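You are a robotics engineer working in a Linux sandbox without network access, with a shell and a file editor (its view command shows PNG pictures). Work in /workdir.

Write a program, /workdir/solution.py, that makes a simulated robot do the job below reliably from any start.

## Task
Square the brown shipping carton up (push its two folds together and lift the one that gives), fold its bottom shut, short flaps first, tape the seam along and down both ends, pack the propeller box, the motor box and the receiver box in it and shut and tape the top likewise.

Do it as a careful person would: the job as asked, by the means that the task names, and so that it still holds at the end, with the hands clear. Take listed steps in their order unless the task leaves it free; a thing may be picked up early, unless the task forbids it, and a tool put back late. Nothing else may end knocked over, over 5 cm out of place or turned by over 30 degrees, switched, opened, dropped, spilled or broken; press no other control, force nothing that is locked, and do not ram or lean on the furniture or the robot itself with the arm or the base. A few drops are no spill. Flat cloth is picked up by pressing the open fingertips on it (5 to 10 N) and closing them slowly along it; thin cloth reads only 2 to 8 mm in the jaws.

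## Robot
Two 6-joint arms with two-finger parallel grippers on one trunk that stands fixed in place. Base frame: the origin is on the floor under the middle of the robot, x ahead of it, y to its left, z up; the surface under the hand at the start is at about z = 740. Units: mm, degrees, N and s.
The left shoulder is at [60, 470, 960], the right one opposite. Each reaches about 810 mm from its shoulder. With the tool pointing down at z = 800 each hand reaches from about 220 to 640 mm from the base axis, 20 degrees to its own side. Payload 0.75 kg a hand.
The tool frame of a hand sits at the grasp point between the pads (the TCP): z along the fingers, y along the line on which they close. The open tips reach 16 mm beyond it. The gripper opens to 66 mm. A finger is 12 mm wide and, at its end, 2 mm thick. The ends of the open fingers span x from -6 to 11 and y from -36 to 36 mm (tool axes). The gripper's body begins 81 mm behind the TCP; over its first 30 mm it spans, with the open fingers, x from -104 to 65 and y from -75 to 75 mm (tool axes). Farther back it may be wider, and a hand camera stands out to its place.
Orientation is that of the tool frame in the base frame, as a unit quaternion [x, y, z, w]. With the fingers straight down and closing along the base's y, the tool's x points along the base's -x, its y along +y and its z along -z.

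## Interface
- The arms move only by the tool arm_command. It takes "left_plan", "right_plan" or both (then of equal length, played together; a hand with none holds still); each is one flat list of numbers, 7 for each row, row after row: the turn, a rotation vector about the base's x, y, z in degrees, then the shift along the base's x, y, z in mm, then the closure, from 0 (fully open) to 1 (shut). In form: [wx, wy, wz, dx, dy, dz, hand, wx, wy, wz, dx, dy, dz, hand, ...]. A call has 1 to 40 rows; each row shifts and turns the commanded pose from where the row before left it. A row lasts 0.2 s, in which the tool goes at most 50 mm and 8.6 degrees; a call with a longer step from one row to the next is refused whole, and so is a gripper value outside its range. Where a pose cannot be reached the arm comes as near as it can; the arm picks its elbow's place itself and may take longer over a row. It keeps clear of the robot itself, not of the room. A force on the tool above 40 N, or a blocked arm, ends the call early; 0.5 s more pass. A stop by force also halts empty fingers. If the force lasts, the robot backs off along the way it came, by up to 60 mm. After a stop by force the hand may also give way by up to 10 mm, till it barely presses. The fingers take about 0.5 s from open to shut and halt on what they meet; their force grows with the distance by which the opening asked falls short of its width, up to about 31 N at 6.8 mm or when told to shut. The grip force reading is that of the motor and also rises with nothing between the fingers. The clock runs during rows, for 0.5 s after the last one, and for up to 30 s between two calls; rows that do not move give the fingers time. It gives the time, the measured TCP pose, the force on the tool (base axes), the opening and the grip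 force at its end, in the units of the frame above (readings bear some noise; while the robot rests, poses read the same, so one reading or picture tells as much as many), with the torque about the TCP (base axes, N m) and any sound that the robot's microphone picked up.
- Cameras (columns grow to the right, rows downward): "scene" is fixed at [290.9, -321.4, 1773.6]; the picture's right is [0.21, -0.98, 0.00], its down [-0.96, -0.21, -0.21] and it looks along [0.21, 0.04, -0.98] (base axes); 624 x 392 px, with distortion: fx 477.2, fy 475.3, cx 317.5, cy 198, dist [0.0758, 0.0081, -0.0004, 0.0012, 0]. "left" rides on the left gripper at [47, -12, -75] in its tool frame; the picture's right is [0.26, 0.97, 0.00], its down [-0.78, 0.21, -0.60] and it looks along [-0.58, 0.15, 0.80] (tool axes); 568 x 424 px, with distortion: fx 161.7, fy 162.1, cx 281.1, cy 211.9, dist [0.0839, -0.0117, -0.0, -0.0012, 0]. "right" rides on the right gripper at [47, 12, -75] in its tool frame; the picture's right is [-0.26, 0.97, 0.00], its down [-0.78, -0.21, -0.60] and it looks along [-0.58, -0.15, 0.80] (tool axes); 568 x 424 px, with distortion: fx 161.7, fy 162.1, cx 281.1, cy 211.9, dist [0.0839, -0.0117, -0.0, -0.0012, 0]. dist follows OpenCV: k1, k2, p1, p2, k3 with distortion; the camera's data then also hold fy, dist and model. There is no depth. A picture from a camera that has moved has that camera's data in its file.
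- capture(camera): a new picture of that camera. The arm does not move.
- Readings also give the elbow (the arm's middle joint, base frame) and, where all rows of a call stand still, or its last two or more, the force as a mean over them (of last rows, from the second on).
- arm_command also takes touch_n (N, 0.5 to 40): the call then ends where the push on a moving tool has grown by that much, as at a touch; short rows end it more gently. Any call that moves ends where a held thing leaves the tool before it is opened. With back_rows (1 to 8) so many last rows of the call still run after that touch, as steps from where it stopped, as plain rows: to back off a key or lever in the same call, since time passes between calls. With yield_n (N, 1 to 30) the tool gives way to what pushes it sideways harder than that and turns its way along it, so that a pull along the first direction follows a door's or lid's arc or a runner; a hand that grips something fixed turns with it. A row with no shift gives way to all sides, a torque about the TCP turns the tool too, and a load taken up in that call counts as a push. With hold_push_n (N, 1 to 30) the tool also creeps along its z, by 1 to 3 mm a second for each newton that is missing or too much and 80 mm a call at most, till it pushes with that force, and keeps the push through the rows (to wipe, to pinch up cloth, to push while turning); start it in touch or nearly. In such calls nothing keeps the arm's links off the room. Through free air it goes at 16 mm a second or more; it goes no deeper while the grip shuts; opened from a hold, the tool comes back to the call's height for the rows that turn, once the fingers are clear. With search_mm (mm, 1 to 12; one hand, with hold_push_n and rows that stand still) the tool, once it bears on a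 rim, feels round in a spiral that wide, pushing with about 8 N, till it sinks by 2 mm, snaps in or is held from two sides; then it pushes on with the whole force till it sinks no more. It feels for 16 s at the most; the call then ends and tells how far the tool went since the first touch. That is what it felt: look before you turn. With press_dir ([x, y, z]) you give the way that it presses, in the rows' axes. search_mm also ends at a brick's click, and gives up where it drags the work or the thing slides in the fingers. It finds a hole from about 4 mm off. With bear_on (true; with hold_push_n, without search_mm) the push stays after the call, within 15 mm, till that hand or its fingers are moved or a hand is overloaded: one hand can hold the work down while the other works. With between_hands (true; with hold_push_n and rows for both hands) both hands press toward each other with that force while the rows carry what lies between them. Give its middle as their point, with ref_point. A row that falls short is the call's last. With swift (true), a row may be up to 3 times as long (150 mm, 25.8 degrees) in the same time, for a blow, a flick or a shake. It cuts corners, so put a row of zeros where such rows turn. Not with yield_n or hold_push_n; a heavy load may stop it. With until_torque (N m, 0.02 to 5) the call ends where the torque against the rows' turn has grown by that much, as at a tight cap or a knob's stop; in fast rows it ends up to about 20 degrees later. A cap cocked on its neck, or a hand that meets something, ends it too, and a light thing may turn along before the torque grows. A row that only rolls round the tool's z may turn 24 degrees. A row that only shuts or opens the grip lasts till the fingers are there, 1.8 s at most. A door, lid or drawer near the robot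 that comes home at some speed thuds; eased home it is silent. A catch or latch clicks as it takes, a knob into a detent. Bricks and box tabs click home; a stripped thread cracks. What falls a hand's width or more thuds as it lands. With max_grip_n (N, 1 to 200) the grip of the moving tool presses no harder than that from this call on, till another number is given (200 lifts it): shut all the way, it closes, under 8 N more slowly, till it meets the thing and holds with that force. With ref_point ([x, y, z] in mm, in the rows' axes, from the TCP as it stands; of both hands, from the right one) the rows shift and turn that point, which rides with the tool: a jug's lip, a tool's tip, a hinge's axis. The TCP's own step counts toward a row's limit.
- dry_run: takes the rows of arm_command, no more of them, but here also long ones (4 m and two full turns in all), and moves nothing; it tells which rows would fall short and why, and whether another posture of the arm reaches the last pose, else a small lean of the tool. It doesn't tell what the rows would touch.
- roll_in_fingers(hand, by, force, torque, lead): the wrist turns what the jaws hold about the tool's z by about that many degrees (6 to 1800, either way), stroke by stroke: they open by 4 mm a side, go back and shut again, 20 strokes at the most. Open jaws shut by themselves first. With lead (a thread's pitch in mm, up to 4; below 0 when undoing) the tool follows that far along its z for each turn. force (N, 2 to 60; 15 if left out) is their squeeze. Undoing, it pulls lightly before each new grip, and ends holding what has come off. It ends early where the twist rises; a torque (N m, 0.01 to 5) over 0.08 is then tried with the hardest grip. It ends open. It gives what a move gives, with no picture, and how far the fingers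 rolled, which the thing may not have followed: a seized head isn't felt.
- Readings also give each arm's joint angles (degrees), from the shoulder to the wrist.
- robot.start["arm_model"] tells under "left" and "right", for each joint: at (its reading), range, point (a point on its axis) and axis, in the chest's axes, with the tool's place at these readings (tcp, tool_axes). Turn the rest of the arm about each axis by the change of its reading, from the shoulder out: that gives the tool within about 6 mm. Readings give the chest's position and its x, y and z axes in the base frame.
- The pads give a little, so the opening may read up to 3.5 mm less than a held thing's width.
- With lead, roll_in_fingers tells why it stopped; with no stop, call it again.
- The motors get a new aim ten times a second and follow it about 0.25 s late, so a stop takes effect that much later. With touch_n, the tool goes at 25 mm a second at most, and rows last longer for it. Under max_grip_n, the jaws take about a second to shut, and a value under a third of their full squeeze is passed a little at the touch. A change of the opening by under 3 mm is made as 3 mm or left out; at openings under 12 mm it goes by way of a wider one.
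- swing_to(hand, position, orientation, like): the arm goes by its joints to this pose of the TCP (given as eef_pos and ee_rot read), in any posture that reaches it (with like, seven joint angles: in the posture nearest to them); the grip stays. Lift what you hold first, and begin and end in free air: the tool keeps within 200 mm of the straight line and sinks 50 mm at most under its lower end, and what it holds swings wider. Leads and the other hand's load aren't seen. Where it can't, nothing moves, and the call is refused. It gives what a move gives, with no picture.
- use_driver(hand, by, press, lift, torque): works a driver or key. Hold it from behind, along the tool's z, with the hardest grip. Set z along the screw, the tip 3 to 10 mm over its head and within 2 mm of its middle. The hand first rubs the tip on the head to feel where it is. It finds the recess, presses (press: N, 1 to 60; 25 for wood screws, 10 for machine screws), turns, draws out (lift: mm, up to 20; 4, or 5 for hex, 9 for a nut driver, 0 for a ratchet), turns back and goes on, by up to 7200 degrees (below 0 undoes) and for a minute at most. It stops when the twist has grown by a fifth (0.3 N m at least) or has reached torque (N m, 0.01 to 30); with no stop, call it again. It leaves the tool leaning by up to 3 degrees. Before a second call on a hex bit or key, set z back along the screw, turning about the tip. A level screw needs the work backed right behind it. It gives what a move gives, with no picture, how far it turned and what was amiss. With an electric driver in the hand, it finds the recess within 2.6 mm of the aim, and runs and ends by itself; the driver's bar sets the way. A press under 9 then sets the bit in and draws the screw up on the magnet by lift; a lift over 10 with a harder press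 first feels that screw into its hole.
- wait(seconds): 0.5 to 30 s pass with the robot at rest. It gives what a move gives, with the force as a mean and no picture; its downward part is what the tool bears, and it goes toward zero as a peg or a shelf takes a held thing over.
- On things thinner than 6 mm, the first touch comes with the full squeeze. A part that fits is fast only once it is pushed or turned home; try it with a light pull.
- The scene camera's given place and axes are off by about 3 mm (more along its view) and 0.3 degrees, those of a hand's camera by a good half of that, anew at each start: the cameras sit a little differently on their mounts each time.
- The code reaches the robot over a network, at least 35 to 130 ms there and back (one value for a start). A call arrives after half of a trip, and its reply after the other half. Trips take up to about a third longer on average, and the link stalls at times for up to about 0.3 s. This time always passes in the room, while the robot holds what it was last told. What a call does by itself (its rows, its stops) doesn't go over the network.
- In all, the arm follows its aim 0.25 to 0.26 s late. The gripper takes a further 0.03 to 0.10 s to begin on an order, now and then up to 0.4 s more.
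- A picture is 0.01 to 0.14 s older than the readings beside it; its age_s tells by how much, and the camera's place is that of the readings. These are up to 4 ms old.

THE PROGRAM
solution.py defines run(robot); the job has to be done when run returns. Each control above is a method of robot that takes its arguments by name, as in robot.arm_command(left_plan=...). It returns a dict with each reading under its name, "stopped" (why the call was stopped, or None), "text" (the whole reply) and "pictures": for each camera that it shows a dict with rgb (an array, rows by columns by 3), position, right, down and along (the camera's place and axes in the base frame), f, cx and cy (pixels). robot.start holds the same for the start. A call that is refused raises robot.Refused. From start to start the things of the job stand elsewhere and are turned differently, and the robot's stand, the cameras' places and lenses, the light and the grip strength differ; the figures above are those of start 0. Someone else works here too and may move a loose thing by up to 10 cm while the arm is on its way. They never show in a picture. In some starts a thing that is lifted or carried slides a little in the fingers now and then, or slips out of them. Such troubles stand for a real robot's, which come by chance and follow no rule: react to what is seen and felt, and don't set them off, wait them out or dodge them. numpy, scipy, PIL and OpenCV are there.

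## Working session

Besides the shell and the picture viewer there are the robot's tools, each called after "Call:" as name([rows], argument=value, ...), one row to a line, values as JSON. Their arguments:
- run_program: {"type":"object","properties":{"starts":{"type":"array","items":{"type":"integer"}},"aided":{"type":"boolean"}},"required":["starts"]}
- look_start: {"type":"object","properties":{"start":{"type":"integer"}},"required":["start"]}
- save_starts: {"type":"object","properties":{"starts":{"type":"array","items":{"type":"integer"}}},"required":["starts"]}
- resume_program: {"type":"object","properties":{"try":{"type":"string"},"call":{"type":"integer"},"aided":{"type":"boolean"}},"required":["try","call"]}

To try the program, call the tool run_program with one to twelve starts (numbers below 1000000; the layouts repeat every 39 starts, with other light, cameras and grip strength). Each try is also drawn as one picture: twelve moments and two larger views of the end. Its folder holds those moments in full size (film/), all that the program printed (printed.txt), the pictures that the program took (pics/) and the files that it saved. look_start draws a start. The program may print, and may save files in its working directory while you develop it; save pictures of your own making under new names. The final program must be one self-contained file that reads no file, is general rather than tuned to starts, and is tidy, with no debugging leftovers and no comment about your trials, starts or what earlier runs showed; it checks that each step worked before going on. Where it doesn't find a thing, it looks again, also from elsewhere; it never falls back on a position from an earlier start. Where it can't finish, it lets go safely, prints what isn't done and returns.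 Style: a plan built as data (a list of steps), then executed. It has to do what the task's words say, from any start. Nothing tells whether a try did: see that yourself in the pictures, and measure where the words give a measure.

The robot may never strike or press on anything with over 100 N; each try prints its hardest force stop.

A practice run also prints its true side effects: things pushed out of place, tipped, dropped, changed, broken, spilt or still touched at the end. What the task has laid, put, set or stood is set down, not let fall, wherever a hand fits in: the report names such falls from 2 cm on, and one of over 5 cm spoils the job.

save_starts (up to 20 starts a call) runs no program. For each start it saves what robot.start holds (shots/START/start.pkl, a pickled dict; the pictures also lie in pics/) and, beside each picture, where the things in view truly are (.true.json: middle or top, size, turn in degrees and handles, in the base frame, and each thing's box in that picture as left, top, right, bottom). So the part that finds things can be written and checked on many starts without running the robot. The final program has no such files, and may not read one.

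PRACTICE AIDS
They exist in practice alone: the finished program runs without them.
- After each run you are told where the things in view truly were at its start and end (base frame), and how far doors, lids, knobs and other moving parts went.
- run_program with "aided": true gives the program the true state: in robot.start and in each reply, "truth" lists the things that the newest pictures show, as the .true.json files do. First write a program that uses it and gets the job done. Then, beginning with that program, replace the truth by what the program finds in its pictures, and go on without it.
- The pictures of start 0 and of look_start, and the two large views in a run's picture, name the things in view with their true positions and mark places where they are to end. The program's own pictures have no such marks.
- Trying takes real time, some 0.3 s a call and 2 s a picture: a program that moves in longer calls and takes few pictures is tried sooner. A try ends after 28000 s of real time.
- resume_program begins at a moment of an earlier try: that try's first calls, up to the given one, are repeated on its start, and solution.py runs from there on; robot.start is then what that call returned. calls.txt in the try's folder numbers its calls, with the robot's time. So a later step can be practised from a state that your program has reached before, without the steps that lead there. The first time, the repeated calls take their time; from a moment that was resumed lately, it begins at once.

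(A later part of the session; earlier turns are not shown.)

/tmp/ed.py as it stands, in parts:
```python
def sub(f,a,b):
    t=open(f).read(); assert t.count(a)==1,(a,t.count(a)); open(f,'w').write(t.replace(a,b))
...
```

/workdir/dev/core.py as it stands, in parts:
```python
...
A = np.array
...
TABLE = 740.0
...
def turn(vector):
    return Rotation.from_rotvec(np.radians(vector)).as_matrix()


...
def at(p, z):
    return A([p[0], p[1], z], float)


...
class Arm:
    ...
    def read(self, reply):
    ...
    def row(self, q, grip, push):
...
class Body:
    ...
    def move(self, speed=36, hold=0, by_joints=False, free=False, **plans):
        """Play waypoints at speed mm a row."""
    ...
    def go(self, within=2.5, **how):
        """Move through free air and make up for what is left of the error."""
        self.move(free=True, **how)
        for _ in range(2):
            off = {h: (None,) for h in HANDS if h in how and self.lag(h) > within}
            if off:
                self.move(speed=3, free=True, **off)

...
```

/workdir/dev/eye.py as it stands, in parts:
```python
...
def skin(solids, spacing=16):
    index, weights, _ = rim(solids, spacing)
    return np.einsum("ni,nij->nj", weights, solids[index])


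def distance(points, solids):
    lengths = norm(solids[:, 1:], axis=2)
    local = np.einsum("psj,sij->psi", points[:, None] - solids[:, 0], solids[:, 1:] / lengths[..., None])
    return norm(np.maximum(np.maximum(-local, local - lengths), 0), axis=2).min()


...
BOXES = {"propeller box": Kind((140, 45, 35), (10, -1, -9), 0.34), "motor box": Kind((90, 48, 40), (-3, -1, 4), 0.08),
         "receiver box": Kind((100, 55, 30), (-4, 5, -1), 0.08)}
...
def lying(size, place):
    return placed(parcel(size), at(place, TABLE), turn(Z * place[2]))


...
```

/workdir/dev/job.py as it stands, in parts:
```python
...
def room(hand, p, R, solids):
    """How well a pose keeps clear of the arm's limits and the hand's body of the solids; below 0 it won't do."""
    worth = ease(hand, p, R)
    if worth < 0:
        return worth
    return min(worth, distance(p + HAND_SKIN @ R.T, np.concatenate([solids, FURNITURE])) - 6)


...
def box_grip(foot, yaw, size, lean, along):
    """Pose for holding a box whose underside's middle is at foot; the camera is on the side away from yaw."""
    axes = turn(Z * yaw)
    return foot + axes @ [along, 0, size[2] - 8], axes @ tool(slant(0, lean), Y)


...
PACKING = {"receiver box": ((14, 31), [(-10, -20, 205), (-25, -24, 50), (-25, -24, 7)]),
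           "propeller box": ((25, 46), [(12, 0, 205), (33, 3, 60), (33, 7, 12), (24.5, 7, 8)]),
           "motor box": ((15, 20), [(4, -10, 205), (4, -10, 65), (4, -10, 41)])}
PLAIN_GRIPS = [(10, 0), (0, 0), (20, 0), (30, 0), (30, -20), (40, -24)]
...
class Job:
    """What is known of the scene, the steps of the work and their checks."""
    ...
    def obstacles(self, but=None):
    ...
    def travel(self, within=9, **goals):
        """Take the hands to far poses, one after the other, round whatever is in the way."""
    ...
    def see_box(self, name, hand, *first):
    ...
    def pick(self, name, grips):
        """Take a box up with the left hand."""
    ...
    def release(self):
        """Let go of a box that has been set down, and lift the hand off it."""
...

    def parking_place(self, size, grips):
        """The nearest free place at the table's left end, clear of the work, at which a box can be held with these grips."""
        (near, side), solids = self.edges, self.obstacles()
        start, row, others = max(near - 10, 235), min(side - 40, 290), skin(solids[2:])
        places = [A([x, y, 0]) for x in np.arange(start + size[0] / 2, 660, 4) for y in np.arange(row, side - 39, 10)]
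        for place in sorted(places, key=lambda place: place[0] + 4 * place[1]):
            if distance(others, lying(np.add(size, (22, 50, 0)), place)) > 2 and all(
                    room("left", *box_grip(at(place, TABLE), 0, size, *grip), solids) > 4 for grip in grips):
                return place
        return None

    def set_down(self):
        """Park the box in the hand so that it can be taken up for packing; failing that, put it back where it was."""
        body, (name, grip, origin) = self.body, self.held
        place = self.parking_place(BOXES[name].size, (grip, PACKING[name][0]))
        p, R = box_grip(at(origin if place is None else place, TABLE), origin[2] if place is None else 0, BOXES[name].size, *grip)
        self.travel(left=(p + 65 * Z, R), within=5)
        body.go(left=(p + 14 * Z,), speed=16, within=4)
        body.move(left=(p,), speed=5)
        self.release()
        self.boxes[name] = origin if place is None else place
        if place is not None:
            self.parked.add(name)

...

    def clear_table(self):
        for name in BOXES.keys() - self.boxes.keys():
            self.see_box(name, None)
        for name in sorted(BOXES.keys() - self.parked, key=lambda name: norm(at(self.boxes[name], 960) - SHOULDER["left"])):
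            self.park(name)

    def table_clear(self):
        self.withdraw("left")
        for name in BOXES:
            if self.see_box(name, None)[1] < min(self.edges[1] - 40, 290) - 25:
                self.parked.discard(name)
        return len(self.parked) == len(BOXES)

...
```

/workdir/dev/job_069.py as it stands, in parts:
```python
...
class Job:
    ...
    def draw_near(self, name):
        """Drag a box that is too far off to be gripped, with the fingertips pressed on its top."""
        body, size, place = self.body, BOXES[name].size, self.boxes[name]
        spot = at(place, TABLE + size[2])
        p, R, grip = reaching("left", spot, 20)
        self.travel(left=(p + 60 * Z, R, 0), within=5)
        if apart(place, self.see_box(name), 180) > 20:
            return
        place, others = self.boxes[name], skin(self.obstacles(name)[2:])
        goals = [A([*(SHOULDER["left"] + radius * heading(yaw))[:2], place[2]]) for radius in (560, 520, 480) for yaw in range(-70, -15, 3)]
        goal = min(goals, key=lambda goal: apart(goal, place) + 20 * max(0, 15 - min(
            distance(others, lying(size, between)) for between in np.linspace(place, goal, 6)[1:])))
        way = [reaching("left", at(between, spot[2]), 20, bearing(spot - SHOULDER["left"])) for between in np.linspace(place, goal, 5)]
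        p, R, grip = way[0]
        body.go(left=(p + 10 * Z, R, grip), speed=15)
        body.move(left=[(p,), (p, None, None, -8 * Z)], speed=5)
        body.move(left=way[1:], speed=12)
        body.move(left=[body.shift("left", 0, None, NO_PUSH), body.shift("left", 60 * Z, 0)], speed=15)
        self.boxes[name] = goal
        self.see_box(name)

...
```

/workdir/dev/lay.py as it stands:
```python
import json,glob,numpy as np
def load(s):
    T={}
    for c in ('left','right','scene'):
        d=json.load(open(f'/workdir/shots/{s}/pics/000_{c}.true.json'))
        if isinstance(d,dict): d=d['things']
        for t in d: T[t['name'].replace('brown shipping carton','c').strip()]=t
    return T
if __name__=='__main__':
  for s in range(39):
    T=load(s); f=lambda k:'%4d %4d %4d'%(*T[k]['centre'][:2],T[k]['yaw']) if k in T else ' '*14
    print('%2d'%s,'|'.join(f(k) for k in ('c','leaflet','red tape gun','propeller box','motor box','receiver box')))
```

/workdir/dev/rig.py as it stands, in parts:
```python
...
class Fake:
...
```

```bash
cd /workdir && ls; ls runs 2>/dev/null | tail -5; cat dev/S; d=$(ls -d */090_start55 090_start55 2>/dev/null | head -1); echo $d; ls $d; grep -v "^ *\(left\|right\) " $d/log.txt | cut -c1-220 | head -70
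```

```text
dev
pics
runs
shots
solution.py
start0
v
090_start48
090_start51
090_start53
090_start55
090_start61
#!/bin/bash
# summary of a batch: S 082
for d in /workdir/runs/$1*; do echo "== $(basename $d): $(grep -E '^(FAILED|ALL|CRASH)' $d/log.txt) $(grep -E '^\[[0-9]' $d/log.txt | tail -1 | cut -d']' -f1) $(grep -E '^    sealed' $d/log.txt | sed -E 's/np.float64//g; s/\].*//; s/[()]//g; s/(\.[0-9][0-9])[0-9]*/\1/g' | tr -d '\n' | sed 's/ *sealed//g') $(grep -E '^    inside' $d/log.txt | sed 's/    inside//' | tr '\n' ';')"; grep -E "^[a-z].*: |Error" $d/log.txt | cut -c1-130 | sed 's/^/     /'; done
runs/090_start55
0_18.pkl
1_24.pkl
2_24.pkl
calls.txt
film
film.png
log.txt
pics
printed.txt
solution.py
#### 0 calibrate the arms
== calibrate
[1 4s]  L p[242 441 1054] e[2 1 4] r[0 -1 0] F[4 -2 4] w66 R p[240 -441 1053] e[0 -1 3] r[0 -1 0] F[3 2 5] w66
   blank [ 443.4 -139.4  -94.5] None None
[4 9s]  L p[248 -11 958] e[-3 1 -3] r[1 0 0] F[-2 8 0] w66 R p[312 -458 944] e[0 1 -1] r[0 0 0] F[1 0 4] w66
[7 12s]  L p[268 -52 962] e[-1 1 -3] r[0 0 0] F[-4 14 -2] w66 R p[354 -372 937] e[-1 0 -1] r[0 0 0] F[-6 -2 -2] w66
[10 15s]  L p[278 11 928] e[0 1 -5] r[1 0 0] F[7 -10 -1] w66 R p[270 -365 942] e[0 0 3] r[0 -1 0] F[6 0 1] w66
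[13 18s]  L p[338 -56 903] e[-1 1 -1] r[1 0 0] F[-8 9 1] w66 R p[336 -438 948] e[1 -1 -1] r[0 1 0] F[-6 2 -1] w66
[16 24s]  L p[371 -51 941] e[-1 1 -5] r[0 0 0] F[6 -12 -2] w66 R p[354 -450 913] e[0 0 1] r[0 0 0] F[6 -4 -2] w66
   bundle [ 0.3 -0.2 -0.2  0.   0.4  4.5  1.2 -0.   0.  -1.8 -2.4 -0.5  1.5 -1.4 -2.  -0.2 -0.2  0.2  6.4 -3.8  0.2] 0.2678482118756621 11
#### 1 find the things
== survey
[19 34s]  L p[291 189 1001] e[1 -1 1] r[0 0 0] F[9 -8 0] w66 R p[290 -569 1002] e[0 1 2] r[0 0 0] F[-1 0 -5] w66
[22 37s]  L p[240 441 1055] e[0 1 5] r[0 -1 0] F[4 -1 5] w66 R p[238 -439 1050] e[-2 1 0] r[0 0 0] F[4 0 5] w66
   edges [304. 300. 304.] [400. 400. 400.] leaflet [ 738. -292.  -95.]
   blank [ 449.8 -143.2  -94.3] [445.0, -147.0, 742.0] -95.0
   gun [ 527.6 -566.4   16.7] 1.03 [[520.0, -571.0, 769.0], 15.0]
      cand [423.9  74.9  90.3] 0.72 0.25 0.65
   box propeller box [423.9  74.9  90.3] [[420.0, 71.0, 757.0], 91.0]
      cand [561.6 257.2 120.7] 0.9 0.99 0.99
   box motor box [561.6 257.2 120.7] [[560.0, 254.0, 760.0], 120.0]
      cand [620.8  54.7  81. ] 0.96 0.97 0.98
   box receiver box [620.8  54.7  81. ] [[617.0, 50.0, 755.0], 80.0]
#### 2 make room
== make_room
== roomy
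#### 3 set the boxes aside
== clear_table
[25 42s]  L p[419 76 833] e[-5 1 -4] r[0 0 0] F[-9 8 2] w66
[26 43s]  L p[427 77 836] e[3 2 -1] r[1 0 0] F[-10 9 1] w66
      cand [423.   75.2  91.5] 0.83 0.59 0.89
      cand [423.   75.2  91.5] 0.83 0.59 0.89
   box propeller box [423.   75.2  91.5] [[420.0, 71.0, 757.0], 91.0]
[28 45s]  L p[425 74 798] e[2 -1 1] r[0 0 0] F[3 -2 4] w66
[29 46s]  L p[425 75 797] e[2 0 0] r[0 0 0] F[6 -5 -1] w66
[30 46s]  L p[423 75 795] e[0 0 -2] r[0 0 0] F[10 -8 -2] w66
[31 48s]  L p[422 75 768] e[-1 0 1] r[0 0 0] F[2 -1 3] w66
[32 49s]  L p[423 75 767] e[0 0 0] r[0 0 0] F[-2 1 5] w43
[33 50s]  L p[422 76 830] e[-1 1 -7] r[0 0 0] F[-1 -1 -6] w43
[34 54s]  L p[365 289 834] e[1 -1 2] r[0 0 0] F[8 -5 -4] w43
[35 56s]  L p[365 291 782] e[1 1 1] r[0 -1 0] F[2 -2 3] w43
[36 57s]  L p[366 290 767] e[2 0 0] r[0 0 0] F[-6 4 5] w43
[37 58s]  L p[366 289 767] e[2 -1 0] r[0 0 0] F[-6 4 3] w66
[38 60s]  L p[365 289 836] e[1 -1 -1] r[0 0 0] F[0 1 -7] w66
[39 62s]  L p[562 258 839] e[1 1 -3] r[0 0 0] F[-12 4 1] w66
      cand [562.  256.8 120.4] 1.0 0.87 0.96
      cand [562.  256.8 120.4] 1.0 0.87 0.96
   box motor box [562.  256.8 120.4] [[560.0, 254.0, 760.0], 120.0]
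[41 64s]  L p[562 255 801] e[0 -2 -1] r[0 0 0] F[2 -1 3] w66
[42 65s]  L p[561 257 771] e[-1 0 -1] r[0 0 0] F[2 -1 4] w66
[43 66s]  L p[561 256 771] e[-1 -1 -1] r[0 0 0] F[-11 4 1] w46
[44 67s]  L p[559 258 833] e[-3 1 -9] r[0 1 0] F[1 -1 -7] w46
[45 70s]  L p[495 291 834] e[0 1 -3] r[0 0 0] F[12 -4 -5] w46
[46 71s]  L p[495 290 788] e[0 0 2] r[0 0 0] F[3 -1 2] w46
[47 72s]  L p[495 289 773] e[0 -1 1] r[0 0 0] F[-9 4 2] w46
[48 74s]  L p[496 288 773] e[1 -2 1] r[0 0 0] F[-6 3 3] w66
[49 75s]  L p[494 289 840] e[-1 -1 -2] r[0 0 0] F[0 0 -6] w66
   drag left 6.786928218369319 0.9 [-84.   13.3  -0. ]
[50 78s]  L p[667 86 833] e[-2 0 -2] r[0 0 0] F[-13 6 4] w66
      cand [622.8  53.5  80.5] 0.75 0.87 0.96
      cand [622.8  53.5  80.5] 0.75 0.87 0.96
      cand [622.8  53.5  80.5] 0.75 0.87 0.96
   box receiver box [622.8  53.5  80.5] [[617.0, 50.0, 755.0], 80.0]
[52 79s]  L p[670 84 804] e[0 -1 1] r[0 0 0] F[-14 7 5] w6
[53 81s]  L p[672 84 780] e[1 -1 5] r[-1 0 0] F[-13 7 7] w6
[54 82s]  L p[672 84 780] e[2 -1 5] r[0 -1 0] F[1 0 6] w6
[55 83s]  L p[672 84 779] e[2 -1 4] r[0 0 0] F[-2 1 7] w6
[56 84s]  L p[672 84 779] e[1 -1 4] r[-1 0 0] F[9 -5 7] w6
[57 86s]  L p[596 100 775] e[6 4 3] r[0 -1 1] F[14 -8 0] w6
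[58 87s]  L p[600 98 771] e[2 3 0] r[0 0 0] F[-12 8 5] w6
```

```bash
cd /workdir && grep -E "edges|   box|drag|####|blank" runs/090_start55/log.txt | cut -c1-200; echo; grep -E "edges|   box|drag|####|blank" runs/090_start29/log.txt | cut -c1-200; cat /tmp/f.py; cat /tmp/all.sh
```

```text
#### 0 calibrate the arms
   blank [ 443.4 -139.4  -94.5] None None
#### 1 find the things
   edges [304. 300. 304.] [400. 400. 400.] leaflet [ 738. -292.  -95.]
   blank [ 449.8 -143.2  -94.3] [445.0, -147.0, 742.0] -95.0
   box propeller box [423.9  74.9  90.3] [[420.0, 71.0, 757.0], 91.0]
   box motor box [561.6 257.2 120.7] [[560.0, 254.0, 760.0], 120.0]
   box receiver box [620.8  54.7  81. ] [[617.0, 50.0, 755.0], 80.0]
#### 2 make room
#### 3 set the boxes aside
   box propeller box [423.   75.2  91.5] [[420.0, 71.0, 757.0], 91.0]
   box motor box [562.  256.8 120.4] [[560.0, 254.0, 760.0], 120.0]
   drag left 6.786928218369319 0.9 [-84.   13.3  -0. ]
   box receiver box [622.8  53.5  80.5] [[617.0, 50.0, 755.0], 80.0]
   box receiver box [545.5  68.1  88.3] [[542.0, 64.0, 755.0], 87.0]
   box receiver box [546.   66.3  87.8] [[542.0, 64.0, 755.0], 87.0]
   box propeller box [368.3 289.3   0.8] [[365.0, 287.0, 757.0], 180.0]
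   box motor box [494.2 289.3   0.4] [[493.0, 286.0, 760.0], 180.0]
   box receiver box [547.   68.3 267.9] [[544.0, 64.0, 755.0], 87.0]
   box receiver box [547.1  66.  267.5] [[544.0, 64.0, 755.0], 87.0]
   box propeller box [368.4 289.3   0.7] [[365.0, 287.0, 757.0], 180.0]
   box motor box [494.3 289.3   0.5] [[493.0, 286.0, 760.0], 180.0]
   box receiver box [547.4  66.5 267.5] [[544.0, 63.0, 755.0], 87.0]
   box receiver box [547.9  63.9 267.4] [[544.0, 63.0, 755.0], 87.0]
   box propeller box [368.4 289.2   0.8] [[365.0, 287.0, 757.0], 180.0]
   box motor box [494.3 289.3   0.5] [[493.0, 286.0, 760.0], 180.0]
   box receiver box [548.   66.9 267. ] [[545.0, 63.0, 755.0], 86.0]
   box receiver box [548.4  64.5 267. ] [[545.0, 63.0, 755.0], 86.0]
   box propeller box [368.4 289.2   0.8] [[365.0, 287.0, 757.0], 180.0]
   box motor box [494.2 289.3   0.4] [[493.0, 286.0, 760.0], 180.0]
   box receiver box [549.1  68.2 266.9] [[546.0, 64.0, 755.0], 86.0]

#### 0 calibrate the arms
   blank [ 436.  -147.8  -89.9] [435.0, -155.0, 742.0] -90.0
#### 1 find the things
   edges [304. 248. 304.] [400. 400. 400.] leaflet [ 722. -216.  -91.]
   blank [ 437.4 -152.8  -89.9] [435.0, -155.0, 742.0] -90.0
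   box propeller box [378.5 182.7   4.3] [[376.0, 180.0, 757.0], 4.0]
   box motor box [458.8  55.9  74.1] [[456.0, 53.0, 760.0], 74.0]
   box receiver box [645.3  74.3 159.4] [[642.0, 71.0, 755.0], -21.0]
#### 2 make room
#### 3 set the boxes aside
   box propeller box [378.7 182.    4.4] [[376.0, 180.0, 757.0], 4.0]
   box motor box [459.9  54.9  74.2] [[456.0, 53.0, 760.0], 74.0]
   box receiver box [646.5  70.7 158.8] [[642.0, 71.0, 755.0], -21.0]
   box propeller box [365.1 292.5   0.1] [[362.0, 288.0, 757.0], -180.0]
   box motor box [499.6 292.4   0.4] [[496.0, 288.0, 760.0], 180.0]
   box receiver box [645.8  74.3 338.5] [[642.0, 71.0, 755.0], -21.0]
   box receiver box [662.9 131.7 158.4] [[657.0, 128.0, 755.0], -21.0]
   box receiver box [661.3 127.6 158.2] [[657.0, 128.0, 755.0], -21.0]
   box propeller box [365.1 292.5  -0. ] [[362.0, 288.0, 757.0], -180.0]
   box motor box [499.5 292.3   0.2] [[496.0, 288.0, 760.0], 180.0]
   box receiver box [660.  131.2 338.1] [[657.0, 127.0, 755.0], -21.0]
   box receiver box [661.  126.5 338.5] [[657.0, 127.0, 755.0], -21.0]
   box propeller box [365.1 292.6   0.1] [[362.0, 288.0, 757.0], -180.0]
   box motor box [499.5 292.4   0.4] [[496.0, 288.0, 760.0], 180.0]
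   box receiver box [659.6 132.6 338.1] [[656.0, 128.0, 755.0], -22.0]
   box receiver box [659.3 128.  338.5] [[656.0, 128.0, 755.0], -22.0]
   box propeller box [365.1 292.6  -0.1] [[362.0, 288.0, 757.0], -180.0]
   box motor box [499.6 292.5   0.5] [[496.0, 288.0, 760.0], 180.0]
   box receiver box [661.7 132.4 339.6] [[657.0, 128.0, 755.0], -21.0]
"""offline run on a layout with perfect sight: f.py start [last stage]"""
import sys; sys.path.insert(0,'/workdir/dev')
from rig import *; from job import *
import lay, job, eye
n=int(sys.argv[1]); T=lay.load(n); F=Fake(n); V=View(F.start['pictures']['scene'])
import os; rng=np.random.default_rng([n,int(os.environ.get('NOISE',0))]); SH=rng.normal(size=3)*[6,6,1]*('NOISE' in os.environ)
pl=lambda k:A([*T[k]['centre'][:2],T[k]['yaw']],float)+SH
def blank_(s):
    if s.flat is None: s.flat=pl('c') if 'c' in T else find_blank(V)
    s.withdraw(*HANDS); return s.flat
Job.see_blank=blank_
Job.see_box=lambda s,name,*v:s.boxes.setdefault(name,pl(name))
def sg(s,*v):
    if s.gun is None: s.gun=pl('red tape gun') if 'red tape gun' in T else A([460,-560,10.])
    s.gun_home=s.gun; return s.gun
Job.see_gun=sg
def fc(v,g,*a):
    g=g.copy()
    if g[3]==88: g[3]=91
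    return Fit(g,1,0,0)
job.find_carton=fc; job.taped=lambda *a:1; job.inside_shares=lambda *a:(1,1); job.TRIES=1
Eyes.calibrate=lambda *a:None
job.match_gun=lambda v,p,x,*a:(x,1); job.match=lambda sh,g,*a,**k:Fit(g,1,0,0)
job.table_edges=lambda v:A(eye.table_edges(V))+[float(os.environ.get('NEAR',0)),0]
if job.find_leaflet(V) is not None: F.clear=skin(leaflet(job.find_leaflet(V))[:,:]*1,16)[:0]; F.leaf=leaflet(job.find_leaflet(V))
F.clear=None
_fl=job.find_leaflet
def fl(v):
    j=Count.job
    if j.nudged: F.leaf=leaflet(j.leaflet); return j.leaflet
    return _fl(V)
job.find_leaflet=fl
play(F,0,int(sys.argv[2]) if sys.argv[2:] else 99)
echo ${S:-$(seq 0 38)} | tr " " "\n" | xargs -P2 -I{} sh -c "python3 /tmp/f.py {} $1 > /tmp/f{}.txt 2>&1"
for s in ${S:-$(seq 0 38)}; do awk -v s=$s '/^==/{st=$2} / hh /{ if($2<hh||!n){hh=$2;hs=st}; if($4<pl||!n){pl=$4;ps=st}; if($8<th||!n){th=$8;ts=st}; n++} /^[a-z].*: |Error/{e=$0; es=st} /^\[/{t=$2} END{print s, "hh",hh,hs,"plat",pl,ps,"leaf",th,ts,t,es,e}' /tmp/f$s.txt; done | cut -c1-170
```

View /workdir/runs/090_start55/film.png

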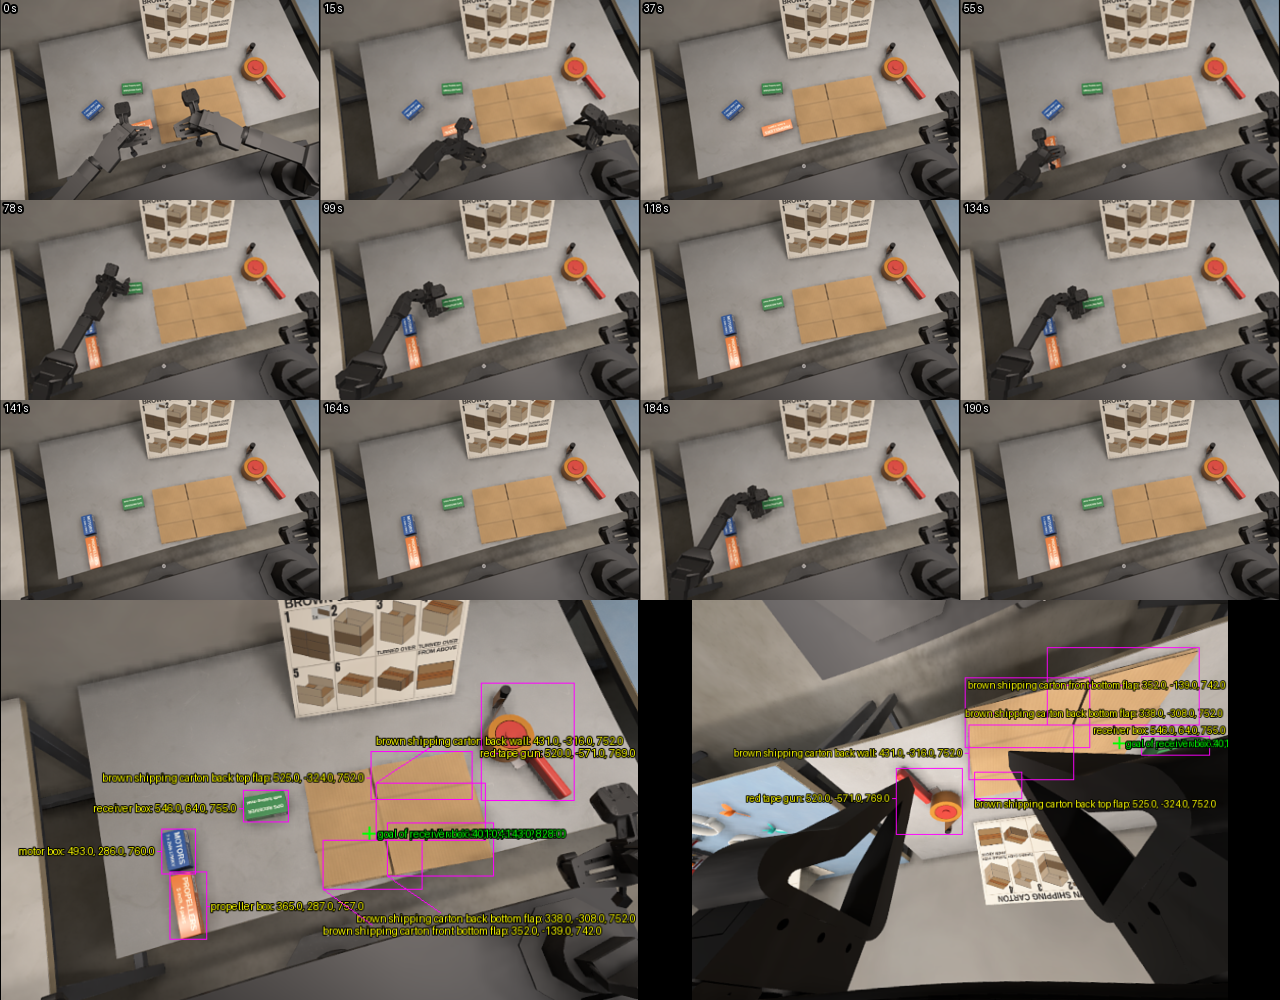

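```bash
cd /workdir && cat dev/rig.py | head -150; cat > /tmp/pk.py <<'E'
import sys; sys.path.insert(0,'/workdir/dev')
from rig import *; from job import *
import pickle
F=Fake(16)
j=Job(F)
j.edges=(304.,400.); j.leaflet=A([738.,-292,-95]); j.flat=A([449.8,-143.2,-94.3]); j.gun=A([527.6,-566.4,16.7])
j.boxes={'propeller box':A([366.,290,0]),'motor box':A([495.,290,0])}
size=BOXES['receiver box'].size
solids=j.obstacles(); others=skin(solids[2:])
for x in range(344,660,20):
    print(x,[ (round(distance(others, lying(np.add(size,(22,50,0)),A([x,y,0])))),[round(room('left',*box_grip(A([x,y,TABLE]),0,size,*g),solids)) for g in ((10,0),(14,31),(30,-20))]) for y in (290,330,360)])
E
python3 /tmp/pk.py
```

```text
"""dev harness: logging, truth, resume, fake robot"""
import sys, os, pickle, traceback, time; sys.path.insert(0,'/workdir/dev')
import core
from core import *
import lib
np.set_printoptions(precision=1, suppress=True, linewidth=170)
def log(self,reply,plans):
    out=f"[{self.robot.n} {reply['time_s']:.0f}s] {(reply['stopped'] or '')[:60]}{','.join(self.heard)}{[(k[:22],v) for k,v in reply.items() if 'reach' in k or 'short' in k] or ''}"
    for h in plans:
        a=self[h]; i=lambda v:' '.join('%.0f'%x for x in v)
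        out+=f" {h[0].upper()} p[{i(a.p)}] e[{i(a.p-a.goal[0])}] r[{i(rotvec(a.R@a.goal[1].T))}] F[{i(a.force)}] w{a.width:.0f}"
    print(out.replace('-0 ','0 ').replace('-0]','0]'))
Body.log=log
class Count:
    def __init__(s,robot,n=0): s.r=robot; s.n=n; s.start=robot.start; s.Refused=robot.Refused; s.truth={}; s.note(s.start); s.fake=isinstance(robot,Fake)
    def note(s,r):
        for t in r.get('truth',[]) or []: s.truth[t['name'].replace('brown shipping carton','c').strip()]=t
    def __getattr__(s,k):
        if k.startswith('__'): raise AttributeError(k)
        def f(**kw):
            s.n+=1; r=getattr(s.r,k)(**kw); s.note(r)
            if k!='arm_command' and r.get('heard'): print('    HEARD',k,r['heard'])
            return r
        return f
    def __reduce__(s): return (int,(s.n,))
    def tr(s,*cams):
        if s.fake or not s.truth: return s.truth
        s.truth={}
        for c in cams or ('scene',): s.capture(camera=c)
        c=s.truth.get('c',{}); sh=lambda k:''.join(w[0] for w in k.split()).upper().replace('F','f',1) if k.startswith('front') else ''.join(w[0] for w in k.split()).upper()
        an={k[2:]:t['now'] for k,t in s.truth.items() if 'now' in t}
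        print('    truth',*[c[k] for k in ('centre','yaw','tilt') if k in c],' '.join(f'{sh(k)}={v:.0f}' for k,v in sorted(an.items(),key=lambda kv:kv[0].split()[1:]+[kv[0]]) if abs(v)>1.5))
        g=s.truth.get('red tape gun'); job=getattr(Count,'job',None)
        if g and job and g['centre'][2]>790:
            import mo,job as J; a=job.body['right']; c,G=mo.guntruth(g,a.R@J.GUN_TOOL.T); ro=c+G@J.ROLLER; loc=''
            if hasattr(job,'top'): t=heading(job.carton[2]); loc=A([t,np.cross(Z,t),Z])@(ro-job.top)
            print('    roller',ro.round(),loc,'psi %.0f'%math.degrees(math.atan2(-G[2,0],G[2,1])),'cant %.0f'%math.degrees(G[2,2]),'tcp',(G.T@(a.p-c)).round(),'slip',rotvec(G.T@a.R@J.GUN_TOOL.T).round())
        for k in s.truth:
            if not k.startswith('c') and k not in ('red tape gun','leaflet','motor box','propeller box','receiver box'): print('    ',s.truth[k])
        return s.truth
    def gun(s,p,axes,slip,share):
        import mo,job as J; job=Count.job; t=heading(job.carton[2]); B=A([t,np.cross(Z,t),Z]); top=getattr(job,'top',Z); out='      ro %s slip %s %.2f'%((B@(p+axes@J.ROLLER-top)).round(),slip.round(),share)
        g=s.truth.pop('red tape gun',None); c=s.truth.get('c')
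        if g and c and not isinstance(s.r,Fake):
            cc,G=mo.guntruth(g,axes); t=heading(c['yaw']); B=A([t,np.cross(Z,t),Z]); top=at(A(c['centre'])+86.75*B[1]*(-1 if job.upright else 1),top[2]); B=B*(-1 if job.upright else 1); B[2]=Z
            out+=' true %s psi %.0f cant %.0f'%((B@(cc+G@J.ROLLER-top)).round(),math.degrees(math.atan2(-G[2,0],G[2,1])),math.degrees(G[2,2]))
        print(out.replace('. ',' ').replace('.]',']'))
class Fake:
    Refused=KeyboardInterrupt
    def __init__(s,start):
        s.start=pickle.load(open(f'/workdir/shots/{start}/start.pkl','rb')); s.t=0
        import lay; s.start['truth']=list(lay.load(start).values())
        s.q={h:Arm(h,s.start).q for h in HANDS}; s.cmd={h:forward(h,s.q[h]-SAG) for h in HANDS}; s.w={h:66 for h in HANDS}; s.clear=None
        s.HP={h:{} for h in HANDS}
    def pts(s,h):
        w=int(s.w[h]/11+.5)*11
        if w not in s.HP[h]: s.HP[h][w]=lib.handpts(h,w)
        p,R=forward(h,s.q[h]); P=s.HP[h][w]; return p+P@R.T,P[:,2]<-12
    def leafgap(s,P):
        import eye; j=Count.job; L=getattr(s,'leaf',None)
        if L is None: return 999
        for h in HANDS:
            if j.loads[h]: P=np.vstack([P,eye.skin(eye.placed(j.loads[h][0],*forward(h,s.q[h])),20)])
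        n=-unit(L[0,3]); u=unit(L[0,1]); w=(P-L[0,0])@u; d=(P-L[0,0])@n; d=d[(w>-5)&(w<435)&(P[:,2]<1015)]
        return d.min() if len(d) else 999
    def fat(s):
        names=[f.name for f in traceback.extract_stack()]; return s.boxw() if {'pick','park','pack','set_down'}&set(names) else 23. if {'take_gun','tape','return_gun'}&set(names) else 0
    def boxw(s):
        import eye; f=sys._getframe()
        while 'name' not in f.f_locals or f.f_locals['name'] not in eye.BOXES: f=f.f_back
        return eye.BOXES[f.f_locals['name']].size[1]-2.
    def reply(s):
        r={'stopped':None,'text':'','time_s':s.t,'pictures':s.start['pictures']}
        for h in HANDS:
            p,R=forward(h,s.q[h]); j=s.q[h]*([-1,1,1,-1,1,-1] if h=='left' else 1)
            r.update({h+'_eef_pos':p,h+'_ee_rot':Rotation.from_matrix(R).as_quat(),h+'_width':max(s.w[h],3. if not s.fat() else s.fat()),h+'_wrist_force':[0,0,0],h+'_joint angles':np.insert(j,2,0)})
        return r
    def arm_command(s,**kw):
        pl={h:A(kw[h+'_plan']).reshape(-1,7) for h in HANDS if h+'_plan' in kw}; m=[999]*4; q6={h:999 for h in pl}
        for i in range(len(next(iter(pl.values())))):
            for h,P in pl.items():
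                r=P[i]; assert norm(r[:3])<8.6 and norm(r[3:6])<50,r
                p,R=s.cmd[h]; s.cmd[h]=(p+r[3:6],turn(r[:3])@R); q=inverse(h,*s.cmd[h],s.q[h]); assert q is not None
                q=q+SAG; d=q-s.q[h]; s.q[h]=s.q[h]+np.sign(d)*np.maximum(abs(d)-FRICTION,0); s.w[h]=66*(1-r[6]); q6[h]=min(q6[h],abs(q[4]))
            (a,ua),(b,ub)=s.pts('left'),s.pts('right'); both=np.vstack([a[ua],b[ub]])
            c=[lib.gap(a,b),np.maximum(both[:,0]-172,both[:,2]-835).min(),both[:,2].min()-740,s.leafgap(np.vstack([a,b]))]
            m=np.minimum(m,c); s.t+=.2
        s.t+=.6
        print('        hh %.0f plat %.0f tab %.0f thing %.0f'%tuple(m),*[f'{h[0]}{s.q[h].round().astype(int)} q6>{q6[h]:.0f}' for h in pl])
        return s.reply()
    def capture(s,camera): return s.reply()
    def wait(s,seconds): s.t+=seconds; return s.reply()
def play(robot,first=0,last=99,state=None,after=(),before=()):
    """stages first..last of the plan; extra steps are functions of the job"""
    import job as J
    if not isinstance(robot,Fake): sys.stdout=open('log.txt','w',buffering=1)
    if state:
        job=pickle.load(open('/workdir/runs/'+state,'rb')); rb=Count(robot,job.robot); job.robot=job.body.robot=job.eyes.robot=rb
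    else: rb=Count(robot); job=J.Job(rb)
    Count.job=job
    try:
        for f in before: f(job)
        for i,st in list(enumerate(J.PLAN))[first:last+1]:
            print('####',i,st.title)
            if not J.perform(job,st):
                print('FAILED',st.title)
                with suppress(Trouble): job.recover()
                return job
            if not isinstance(robot,Fake): pickle.dump(job,open(f'{i}_{rb.n}.pkl','wb'))
        for f in after: f(job)
        print('ALL DONE')
    except Exception: print('CRASH',traceback.format_exc()[-900:])
    return job
def draw(view,solids,error=np.zeros(6),found=None,sc=2):
    import eye
    im=cv2.resize(np.clip(view.rgb,0,255).astype(np.uint8)[:,:,::-1],None,fx=sc,fy=sc,interpolation=cv2.INTER_CUBIC)
    i,w,r=eye.rim(solids,4); P=np.einsum('ni,nij->nj',w,solids[i]); o=view.place+error[:3]
    ok=(eye.entry(solids,o,P-o)>0.995)&((P-o)@view.axes[:,2]>.4*norm(P-o,axis=1))
    for u in view.pixels(P[ok],error): cv2.circle(im,tuple(int(x) for x in (u+.5)*sc),0,(255,0,0),1)
    if found is not None:
        for u in found[1]: cv2.circle(im,tuple(int(x) for x in (u+.5)*sc),2,(0,0,255),-1)
    return im
def things(path):
    import json
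    d=json.load(open(path)); d=d['things'] if isinstance(d,dict) else d
    return {t['name'].replace('brown shipping carton','c').strip():t for t in d}
344 [(0, [14, 12, 14]), (0, [11, 9, 14]), (0, [9, 7, 11])]
364 [(0, [16, 14, 13]), (0, [12, 11, 12]), (0, [11, 8, 12])]
384 [(0, [17, 15, 12]), (0, [14, 12, 10]), (0, [12, 10, 10])]
404 [(0, [19, 17, 5]), (0, [16, 14, 5]), (0, [15, 12, 8])]
424 [(0, [21, 19, 5]), (0, [18, 16, 5]), (0, [17, 15, 6])]
444 [(0, [23, 21, 5]), (0, [20, 18, 5]), (0, [19, 17, 4])]
464 [(0, [25, 23, 5]), (0, [23, 21, 5]), (0, [21, 19, 3])]
484 [(0, [27, 26, 5]), (0, [25, 23, 4]), (0, [24, 22, 2])]
504 [(0, [30, 23, 5]), (0, [28, 23, 4]), (0, [26, 24, 1])]
524 [(0, [29, 23, 5]), (0, [29, 23, 4]), (0, [29, 27, 1])]
544 [(0, [28, 23, 5]), (0, [29, 23, 5]), (0, [30, 27, 2])]
564 [(0, [25, 22, 0]), (0, [27, 23, 0]), (0, [28, 25, 3])]
584 [(0, [21, 18, 0]), (0, [24, 20, 0]), (0, [25, 22, 5])]
604 [(3, [18, 14, 0]), (3, [20, 16, 0]), (3, [21, 18, 7])]
624 [(23, [14, 8, 0]), (23, [16, 12, 0]), (23, [18, 14, 10])]
644 [(43, [6, -7, 0]), (43, [12, 2, 0]), (43, [13, 7, 12])]
```

```bash
cd /workdir && cat /tmp/ed.py; grep -h "edges" runs/08[5-9]*/log.txt runs/090*/log.txt | cut -c1-100 | sort | uniq | awk '{print}' | head -60; sed -n '/^def table_edges/,/^def /p' dev/eye.py
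```

```text
def sub(f,a,b):
    t=open(f).read(); assert t.count(a)==1,(a,t.count(a)); open(f,'w').write(t.replace(a,b))
C='/workdir/dev/core.py'; J='/workdir/dev/job.py'; EY='/workdir/dev/eye.py'
   edges [192. 192. 192.] [352. 352. 400.] leaflet [ 610. -300.  -91.]
   edges [196. 190. 196.] [400. 400. 400.] leaflet [ 502. -120.  -87.]
   edges [196. 190. 196.] [400. 400. 400.] leaflet [ 506. -168.  -87.]
   edges [196. 192. 196.] [400. 400. 400.] leaflet [ 506. -144.  -87.]
   edges [196. 200. 196.] [400. 400. 400.] leaflet [ 590. -264.  -95.]
   edges [200. 196. 192.] [400. 400. 400.] leaflet [ 610. -172.  -89.]
   edges [200. 196. 196.] [400. 400. 400.] leaflet [ 662. -200.  -91.]
   edges [200. 196. 196.] [400. 400. 400.] leaflet [ 666. -192.  -91.]
   edges [200. 196. 200.] [400. 400. 400.] leaflet [ 666. -236.  -91.]
   edges [200. 200. 196.] [356. 356. 400.] leaflet [ 670. -172.  -91.]
   edges [200. 200. 200.] [400. 400. 400.] leaflet [ 666. -244.  -89.]
   edges [204. 196. 196.] [400. 400. 400.] leaflet [ 622. -252.  -97.]
   edges [204. 200. 200.] [400. 400. 400.] leaflet [ 610. -132.  -93.]
   edges [204. 200. 204.] [400. 400. 400.] leaflet [ 670. -192.  -89.]
   edges [228. 248. 228.] [400. 400. 400.] leaflet [ 678. -144.  -91.]
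   edges [244. 244. 244.] [352. 352. 400.] leaflet [ 682. -264.  -95.]
   edges [244. 244. 244.] [352. 352. 400.] leaflet [ 682. -268.  -95.]
   edges [252. 240. 244.] [400. 400. 400.] leaflet [ 662. -156.  -73.]
   edges [252. 248. 248.] [356. 360. 400.] leaflet [ 690. -216.  -97.]
   edges [252. 248. 248.] [400. 400. 400.] leaflet [ 730. -260.  -91.]
   edges [252. 252. 244.] [400. 400. 400.] leaflet [ 654. -140.  -95.]
   edges [252. 252. 244.] [400. 400. 400.] leaflet [ 718. -204.  -89.]
   edges [252. 252. 248.] [400. 400. 400.] leaflet [ 666. -252.  -81.]
   edges [252. 252. 252.] [400. 400. 400.] leaflet [ 722. -240.  -89.]
   edges [256. 252. 252.] [400. 400. 400.] leaflet [ 706. -148.  -93.]
   edges [256. 256. 252.] [400. 400. 400.] leaflet [ 686. -196.  -79.]
   edges [300. 300. 304.] [400. 400. 400.] leaflet [ 738. -284.  -95.]
   edges [304. 248. 304.] [400. 400. 400.] leaflet [ 722. -216.  -91.]
   edges [304. 300. 304.] [400. 400. 400.] leaflet [ 738. -288.  -95.]
   edges [304. 300. 304.] [400. 400. 400.] leaflet [ 738. -292.  -95.]
   edges [304. 304. 300.] [400. 400. 400.] leaflet [ 750. -208.  -97.]
def table_edges(view):
    """The x of the table's near edge and the y of its left one, as far as a picture shows them."""
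    light = view.plan(TABLE).mean(2)
    light = np.ma.masked_array(np.log(light + 10), light == 0)
    xs, ys = MAP[:, 0, 0], MAP[0, :, 1]

    def steps(rises):
        return (np.ma.median(rises, 1).filled(0) > 0.07) & (rises.count(1) > 35)

    near = steps((light[2:] - light[:-2])[:, (ys > -600) & (ys < 300)])
    left = steps((light[:, :-2] - light[:, 2:])[(xs > 300) & (xs < 740)].T)
    return xs[1:-1][near & (xs[1:-1] < 340)].max(initial=190), ys[1:-1][left & (ys[1:-1] > 270)].min(initial=400)


def find_leaflet(view):
```

```bash
cd /workdir && cp dev/job.py dev/job_090.py && cat > /tmp/e.py <<'E'
exec(open('/tmp/ed.py').read())
sub(J,'''        start, row, others = max(near - 10, 235), min(side - 40, 290), skin(solids[2:])
        places = [A([x, y, 0]) for x in np.arange(start + size[0] / 2, 660, 4) for y in np.arange(row, side - 39, 10)]
        for place in sorted(places, key=lambda place: place[0] + 4 * place[1]):
            if distance(others, lying(np.add(size, (22, 50, 0)), place)) > 2 and all(
                    room("left", *box_grip(at(place, TABLE), 0, size, *grip), solids) > 4 for grip in grips):
                return place
        return None
''','''        start, row, others = max(near - 10, 235), min(side - 40, 290), skin(solids[2:])
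        for yaw in (0, -20, 20, -40, 40, -60, 60):
            deep, wide = abs(turn(Z * yaw)[:2, :2]) @ size[:2] / 2 - [0, size[1] / 2]
            places = [A([x, y, yaw]) for x in np.arange(start + deep, 680, 4) for y in np.arange(row + wide, side - wide - 29, 10)]
            for place in sorted(places, key=lambda place: place[0] + 4 * place[1]):
                if distance(others, lying(np.add(size, (22, 46, 0)), place)) > 2 and all(
                        room("left", *box_grip(at(place, TABLE), yaw, size, *grip), solids) > 4 for grip in grips):
                    return place
        return None
''')
sub(J,'''        p, R = box_grip(at(origin if place is None else place, TABLE), origin[2] if place is None else 0, BOXES[name].size, *grip)
''','''        goal = origin if place is None else place
        p, R = box_grip(at(goal, TABLE), goal[2], BOXES[name].size, *grip)
''')
sub(J,"        self.boxes[name] = origin if place is None else place\n","        self.boxes[name] = goal\n")
E
python3 /tmp/e.py; cat > /tmp/pk.py <<'E'
import sys; sys.path.insert(0,'/workdir/dev')
from rig import *; from job import *
import itertools, time
F=Fake(16); j=Job(F)
for near,side in ((304,400),(310,352),(252,352),(252,300),(200,300),(200,352)):
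  j.edges=(near,side); j.leaflet=A([near+430.,-200,-92]); j.flat=A([near+140.,-143.2,-94.3]); j.gun=A([527.6,-566.4,16.7])
  bad=[]; t=time.time(); used=[]
  for order in itertools.permutations(BOXES):
    for g in PLAIN_GRIPS:
        j.boxes={}
        for i,n in enumerate(order):
            pl=j.parking_place(BOXES[n].size,((10,0) if i<2 else g,PACKING[n][0]))
            if pl is None: bad.append((''.join(o[0] for o in order),i,g)); break
            j.boxes[n]=pl
        else: used.append(int(pl[2]))
  print(near,side,round(time.time()-t),used,bad)
E
python3 /tmp/pk.py
```

```text
304 400 3 [0, 0, 0, 0, 0, 0, 0, 0, 0, 0, 0, 0, 0, 0, 0, 0, 0, 0, 0, 0, 0, 0, 0, 0, 0, 0, 0, 0, 0, 0, 0, 0, 0, 0, 0, 0] []
310 352 3 [0, 0, 0, 0, 0, 0, 0, 0, 0, 0, 0, 0, 0, 0, 0, 0, 0, 0, 0, 0, 0, 0, 0, 0, 0, 0, 0, 0, 0, 0, 0] [('pmr', 2, (30, 0)), ('pmr', 2, (30, -20)), ('pmr', 2, (40, -24)), ('mpr', 2, (40, -24)), ('rpm', 2, (40, -24))]
252 352 2 [0, 0, 0, 0, 0, 0, 0, 0, 0, 0, 0, 0, 0, 0, 0, 0, 0, 0, 0, 0, 0, 0, 0, 0, 0, 0, 0, 0, 0, 0, 0, 0, 0, 0, 0, 0] []
252 300 2 [0, 0, 0, 0, 0, 0, 0, 0, 0, 0, 0, 0, 0, 0, 0, 0, 0, 0, 0, 0, 0, 0, 0, 0, 0, 0, 0, 0, 0, 0, 0, 0, 0, 0, 0, 0] []
200 300 2 [0, 0, 0, 0, 0, 0, 0, 0, 0, 0, 0, 0, 0, 0, 0, 0, 0, 0, 0, 0, 0, 0, 0, 0, 0, 0, 0, 0, 0, 0, 0, 0, 0, 0, 0, 0] []
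200 352 2 [0, 0, 0, 0, 0, 0, 0, 0, 0, 0, 0, 0, 0, 0, 0, 0, 0, 0, 0, 0, 0, 0, 0, 0, 0, 0, 0, 0, 0, 0, 0, 0, 0, 0, 0, 0] []
```

```bash
cd /workdir && cp dev/job_090.py dev/job.py && cat > /tmp/e.py <<'E'
exec(open('/tmp/ed.py').read())
t=open(J).read()
a=t.index('    def parking_place'); b=t.index('    def clear_table')
t=t[:a]+'''    def row(self):
        """The y from which on a box is clear of the work."""
        return min(self.edges[1] - 40, 290)

    def free_place(self, size, grips, row):
        """The nearest free place from a row on, toward the table's left end, at which a box can be held with these grips."""
        (near, side), solids = self.edges, self.obstacles()
        start, others = max(near - 10, 235), skin(solids[2:])
        places = [A([x, y, 0]) for x in np.arange(start + size[0] / 2, 680, 4) for y in np.arange(row, side - 29, 10)]
        for place in sorted(places, key=lambda place: place[0] + 4 * place[1]):
            if distance(others, lying(np.add(size, (22, 48, 0)), place)) > 2 and all(
                    room("left", *box_grip(at(place, TABLE), 0, size, *grip), solids) > 4 for grip in grips):
                return place
        return None

    def set_down(self):
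        """Park the box in the hand, ready for packing; failing that, lay it where it is easier to take, or where it was."""
        body, (name, grip, origin), size = self.body, self.held, BOXES[self.held[0]].size
        wishes = (PACKING[name][0], self.row()), (PLAIN_GRIPS[0], 140)
        places = (self.free_place(size, (grip, next_grip), row) for next_grip, row in wishes)
        place = next((place for place in places if place is not None), origin)
        p, R = box_grip(at(place, TABLE), place[2], size, *grip)
        self.travel(left=(p + 65 * Z, R), within=5)
        body.go(left=(p + 14 * Z,), speed=16, within=4)
        body.move(left=(p,), speed=5)
        self.release()
        self.boxes[name] = place
        if place is not origin and place[1] >= self.row():
            self.parked.add(name)

    def park(self, name):
        for _ in range(2):
            self.parked.discard(name)
            self.pick(name, PLAIN_GRIPS)
            self.set_down()
            if name in self.parked:
                break

'''+t[b:]
open(J,'w').write(t)
sub(J,"if self.see_box(name, None)[1] < min(self.edges[1] - 40, 290) - 25:","if self.see_box(name, None)[1] < self.row() - 25:")
E
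python3 /tmp/e.py; cat > /tmp/pk.py <<'E'
import sys; sys.path.insert(0,'/workdir/dev')
from rig import *; from job import *
import itertools, time
F=Fake(16); j=Job(F)
for near,side in ((304,400),(310,352),(320,300),(252,352),(252,300),(200,300),(200,352)):
  j.edges=(near,side); j.leaflet=A([near+430.,-200,-92]); j.flat=A([near+140.,-143.2,-94.3]); j.gun=A([527.6,-566.4,16.7])
  bad=[]; t=time.time(); used=[]
  for order in itertools.permutations(BOXES):
    for g in PLAIN_GRIPS:
        j.boxes={}
        for i,n in enumerate(order):
            pl=j.free_place(BOXES[n].size,((10,0) if i<2 else g,PACKING[n][0]),j.row())
            if pl is None: bad.append((''.join(o[0] for o in order),i,g,j.free_place(BOXES[n].size,(g,(10,0)),140))); break
            j.boxes[n]=pl
        else: used.append(int(pl[1]))
  print(near,side,round(time.time()-t),max(used),bad)
E
python3 /tmp/pk.py; grep -v "^\[" runs/090_start32/log.txt | cut -c1-200 | head -40
```

```text
304 400 3 370 []
310 352 3 310 [('pmr', 2, (30, 0), array([350., 140.,   0.])), ('pmr', 2, (30, -20), array([350., 140.,   0.])), ('pmr', 2, (40, -24), array([350., 140.,   0.])), ('mpr', 2, (40, -24), array([350., 140.,   0.])), ('rpm', 2, (40, -24), array([345., 140.,   0.]))]
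320 300 2 270 [('pmr', 2, (0, 0), array([360., 140.,   0.])), ('pmr', 2, (30, 0), array([360., 140.,   0.])), ('pmr', 2, (30, -20), array([360., 140.,   0.])), ('pmr', 2, (40, -24), array([360., 140.,   0.])), ('prm', 2, (0, 0), array([355., 140.,   0.])), ('mpr', 2, (0, 0), array([360., 140.,   0.])), ('mpr', 2, (40, -24), array([360., 140.,   0.])), ('rpm', 2, (0, 0), array([355., 140.,   0.])), ('rpm', 2, (40, -24), array([355., 140.,   0.])), ('rmp', 2, (40, -24), array([380., 140.,   0.]))]
252 352 2 290 []
252 300 2 270 []
200 300 2 260 []
200 352 2 290 []
#### 0 calibrate the arms
== calibrate
   blank [ 519.7 -212.7  -93.1] None None
   bundle [-0.6  0.   0.   0.6 -0.1 -0.4 -0.3 -0.1  0.2  0.3  1.5  1.  -0.7 -0.7  2.2 -0.1 -0.2  0.   5.3 -0.7  0.1] 0.4900920737660061 11
#### 1 find the things
== survey
   edges [244. 244. 244.] [352. 352. 400.] leaflet [ 682. -268.  -95.]
   blank [ 524.7 -213.2  -93. ] [529.0, -212.0, 742.0] -93.0
   gun [ 501.  -606.7    6.6] 1.01 [[509.0, -604.0, 769.0], 6.0]
   box propeller box None [[370.0, -14.0, 757.0], 135.0]
   box propeller box None [[370.0, -14.0, 757.0], 135.0]
   box propeller box None [[370.0, -14.0, 757.0], 135.0]
   box propeller box None [[370.0, -14.0, 757.0], 135.0]
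      cand [379.2  -1.  134.2] 0.33 0.16 0.45
   box propeller box None [[370.0, -14.0, 757.0], 135.0]
      cand [364.1 -15.4 134.8] 0.36 0.08 0.3
   box propeller box None [[370.0, -14.0, 757.0], 135.0]
      cand [345.4   5.5 134.6] 0.45 0.45 0.75
   box propeller box None [[370.0, -14.0, 757.0], 135.0]
find the things: the propeller box is not in sight
== survey
   edges [244. 244. 244.] [352. 352. 400.] leaflet [ 682. -268.  -95.]
   blank [ 524.8 -213.4  -93. ] [529.0, -212.0, 742.0] -93.0
   gun [ 502.1 -605.5    6.9] 1.02 [[509.0, -604.0, 769.0], 6.0]
   box propeller box None [[370.0, -14.0, 757.0], 135.0]
   box propeller box None [[370.0, -14.0, 757.0], 135.0]
   box propeller box None [[370.0, -14.0, 757.0], 135.0]
   box propeller box None [[370.0, -14.0, 757.0], 135.0]
      cand [378.6  -0.7 134.3] 0.3 0.19 0.47
   box propeller box None [[370.0, -14.0, 757.0], 135.0]
      cand [338.4  10.4 134.9] 0.26 0.08 0.33
   box propeller box None [[370.0, -14.0, 757.0], 135.0]
      cand [347.3   3.3 134.7] 0.45 0.42 0.74
   box propeller box None [[370.0, -14.0, 757.0], 135.0]
find the things: the propeller box is not in sight
== survey
   edges [244. 244. 244.] [352. 352. 400.] leaflet [ 682. -268.  -95.]
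   blank [ 524.7 -213.1  -93. ] [529.0, -212.0, 742.0] -93.0
   gun [ 502.7 -606.     6.8] 1.01 [[509.0, -604.0, 769.0], 6.0]
   box propeller box None [[370.0, -14.0, 757.0], 135.0]
```

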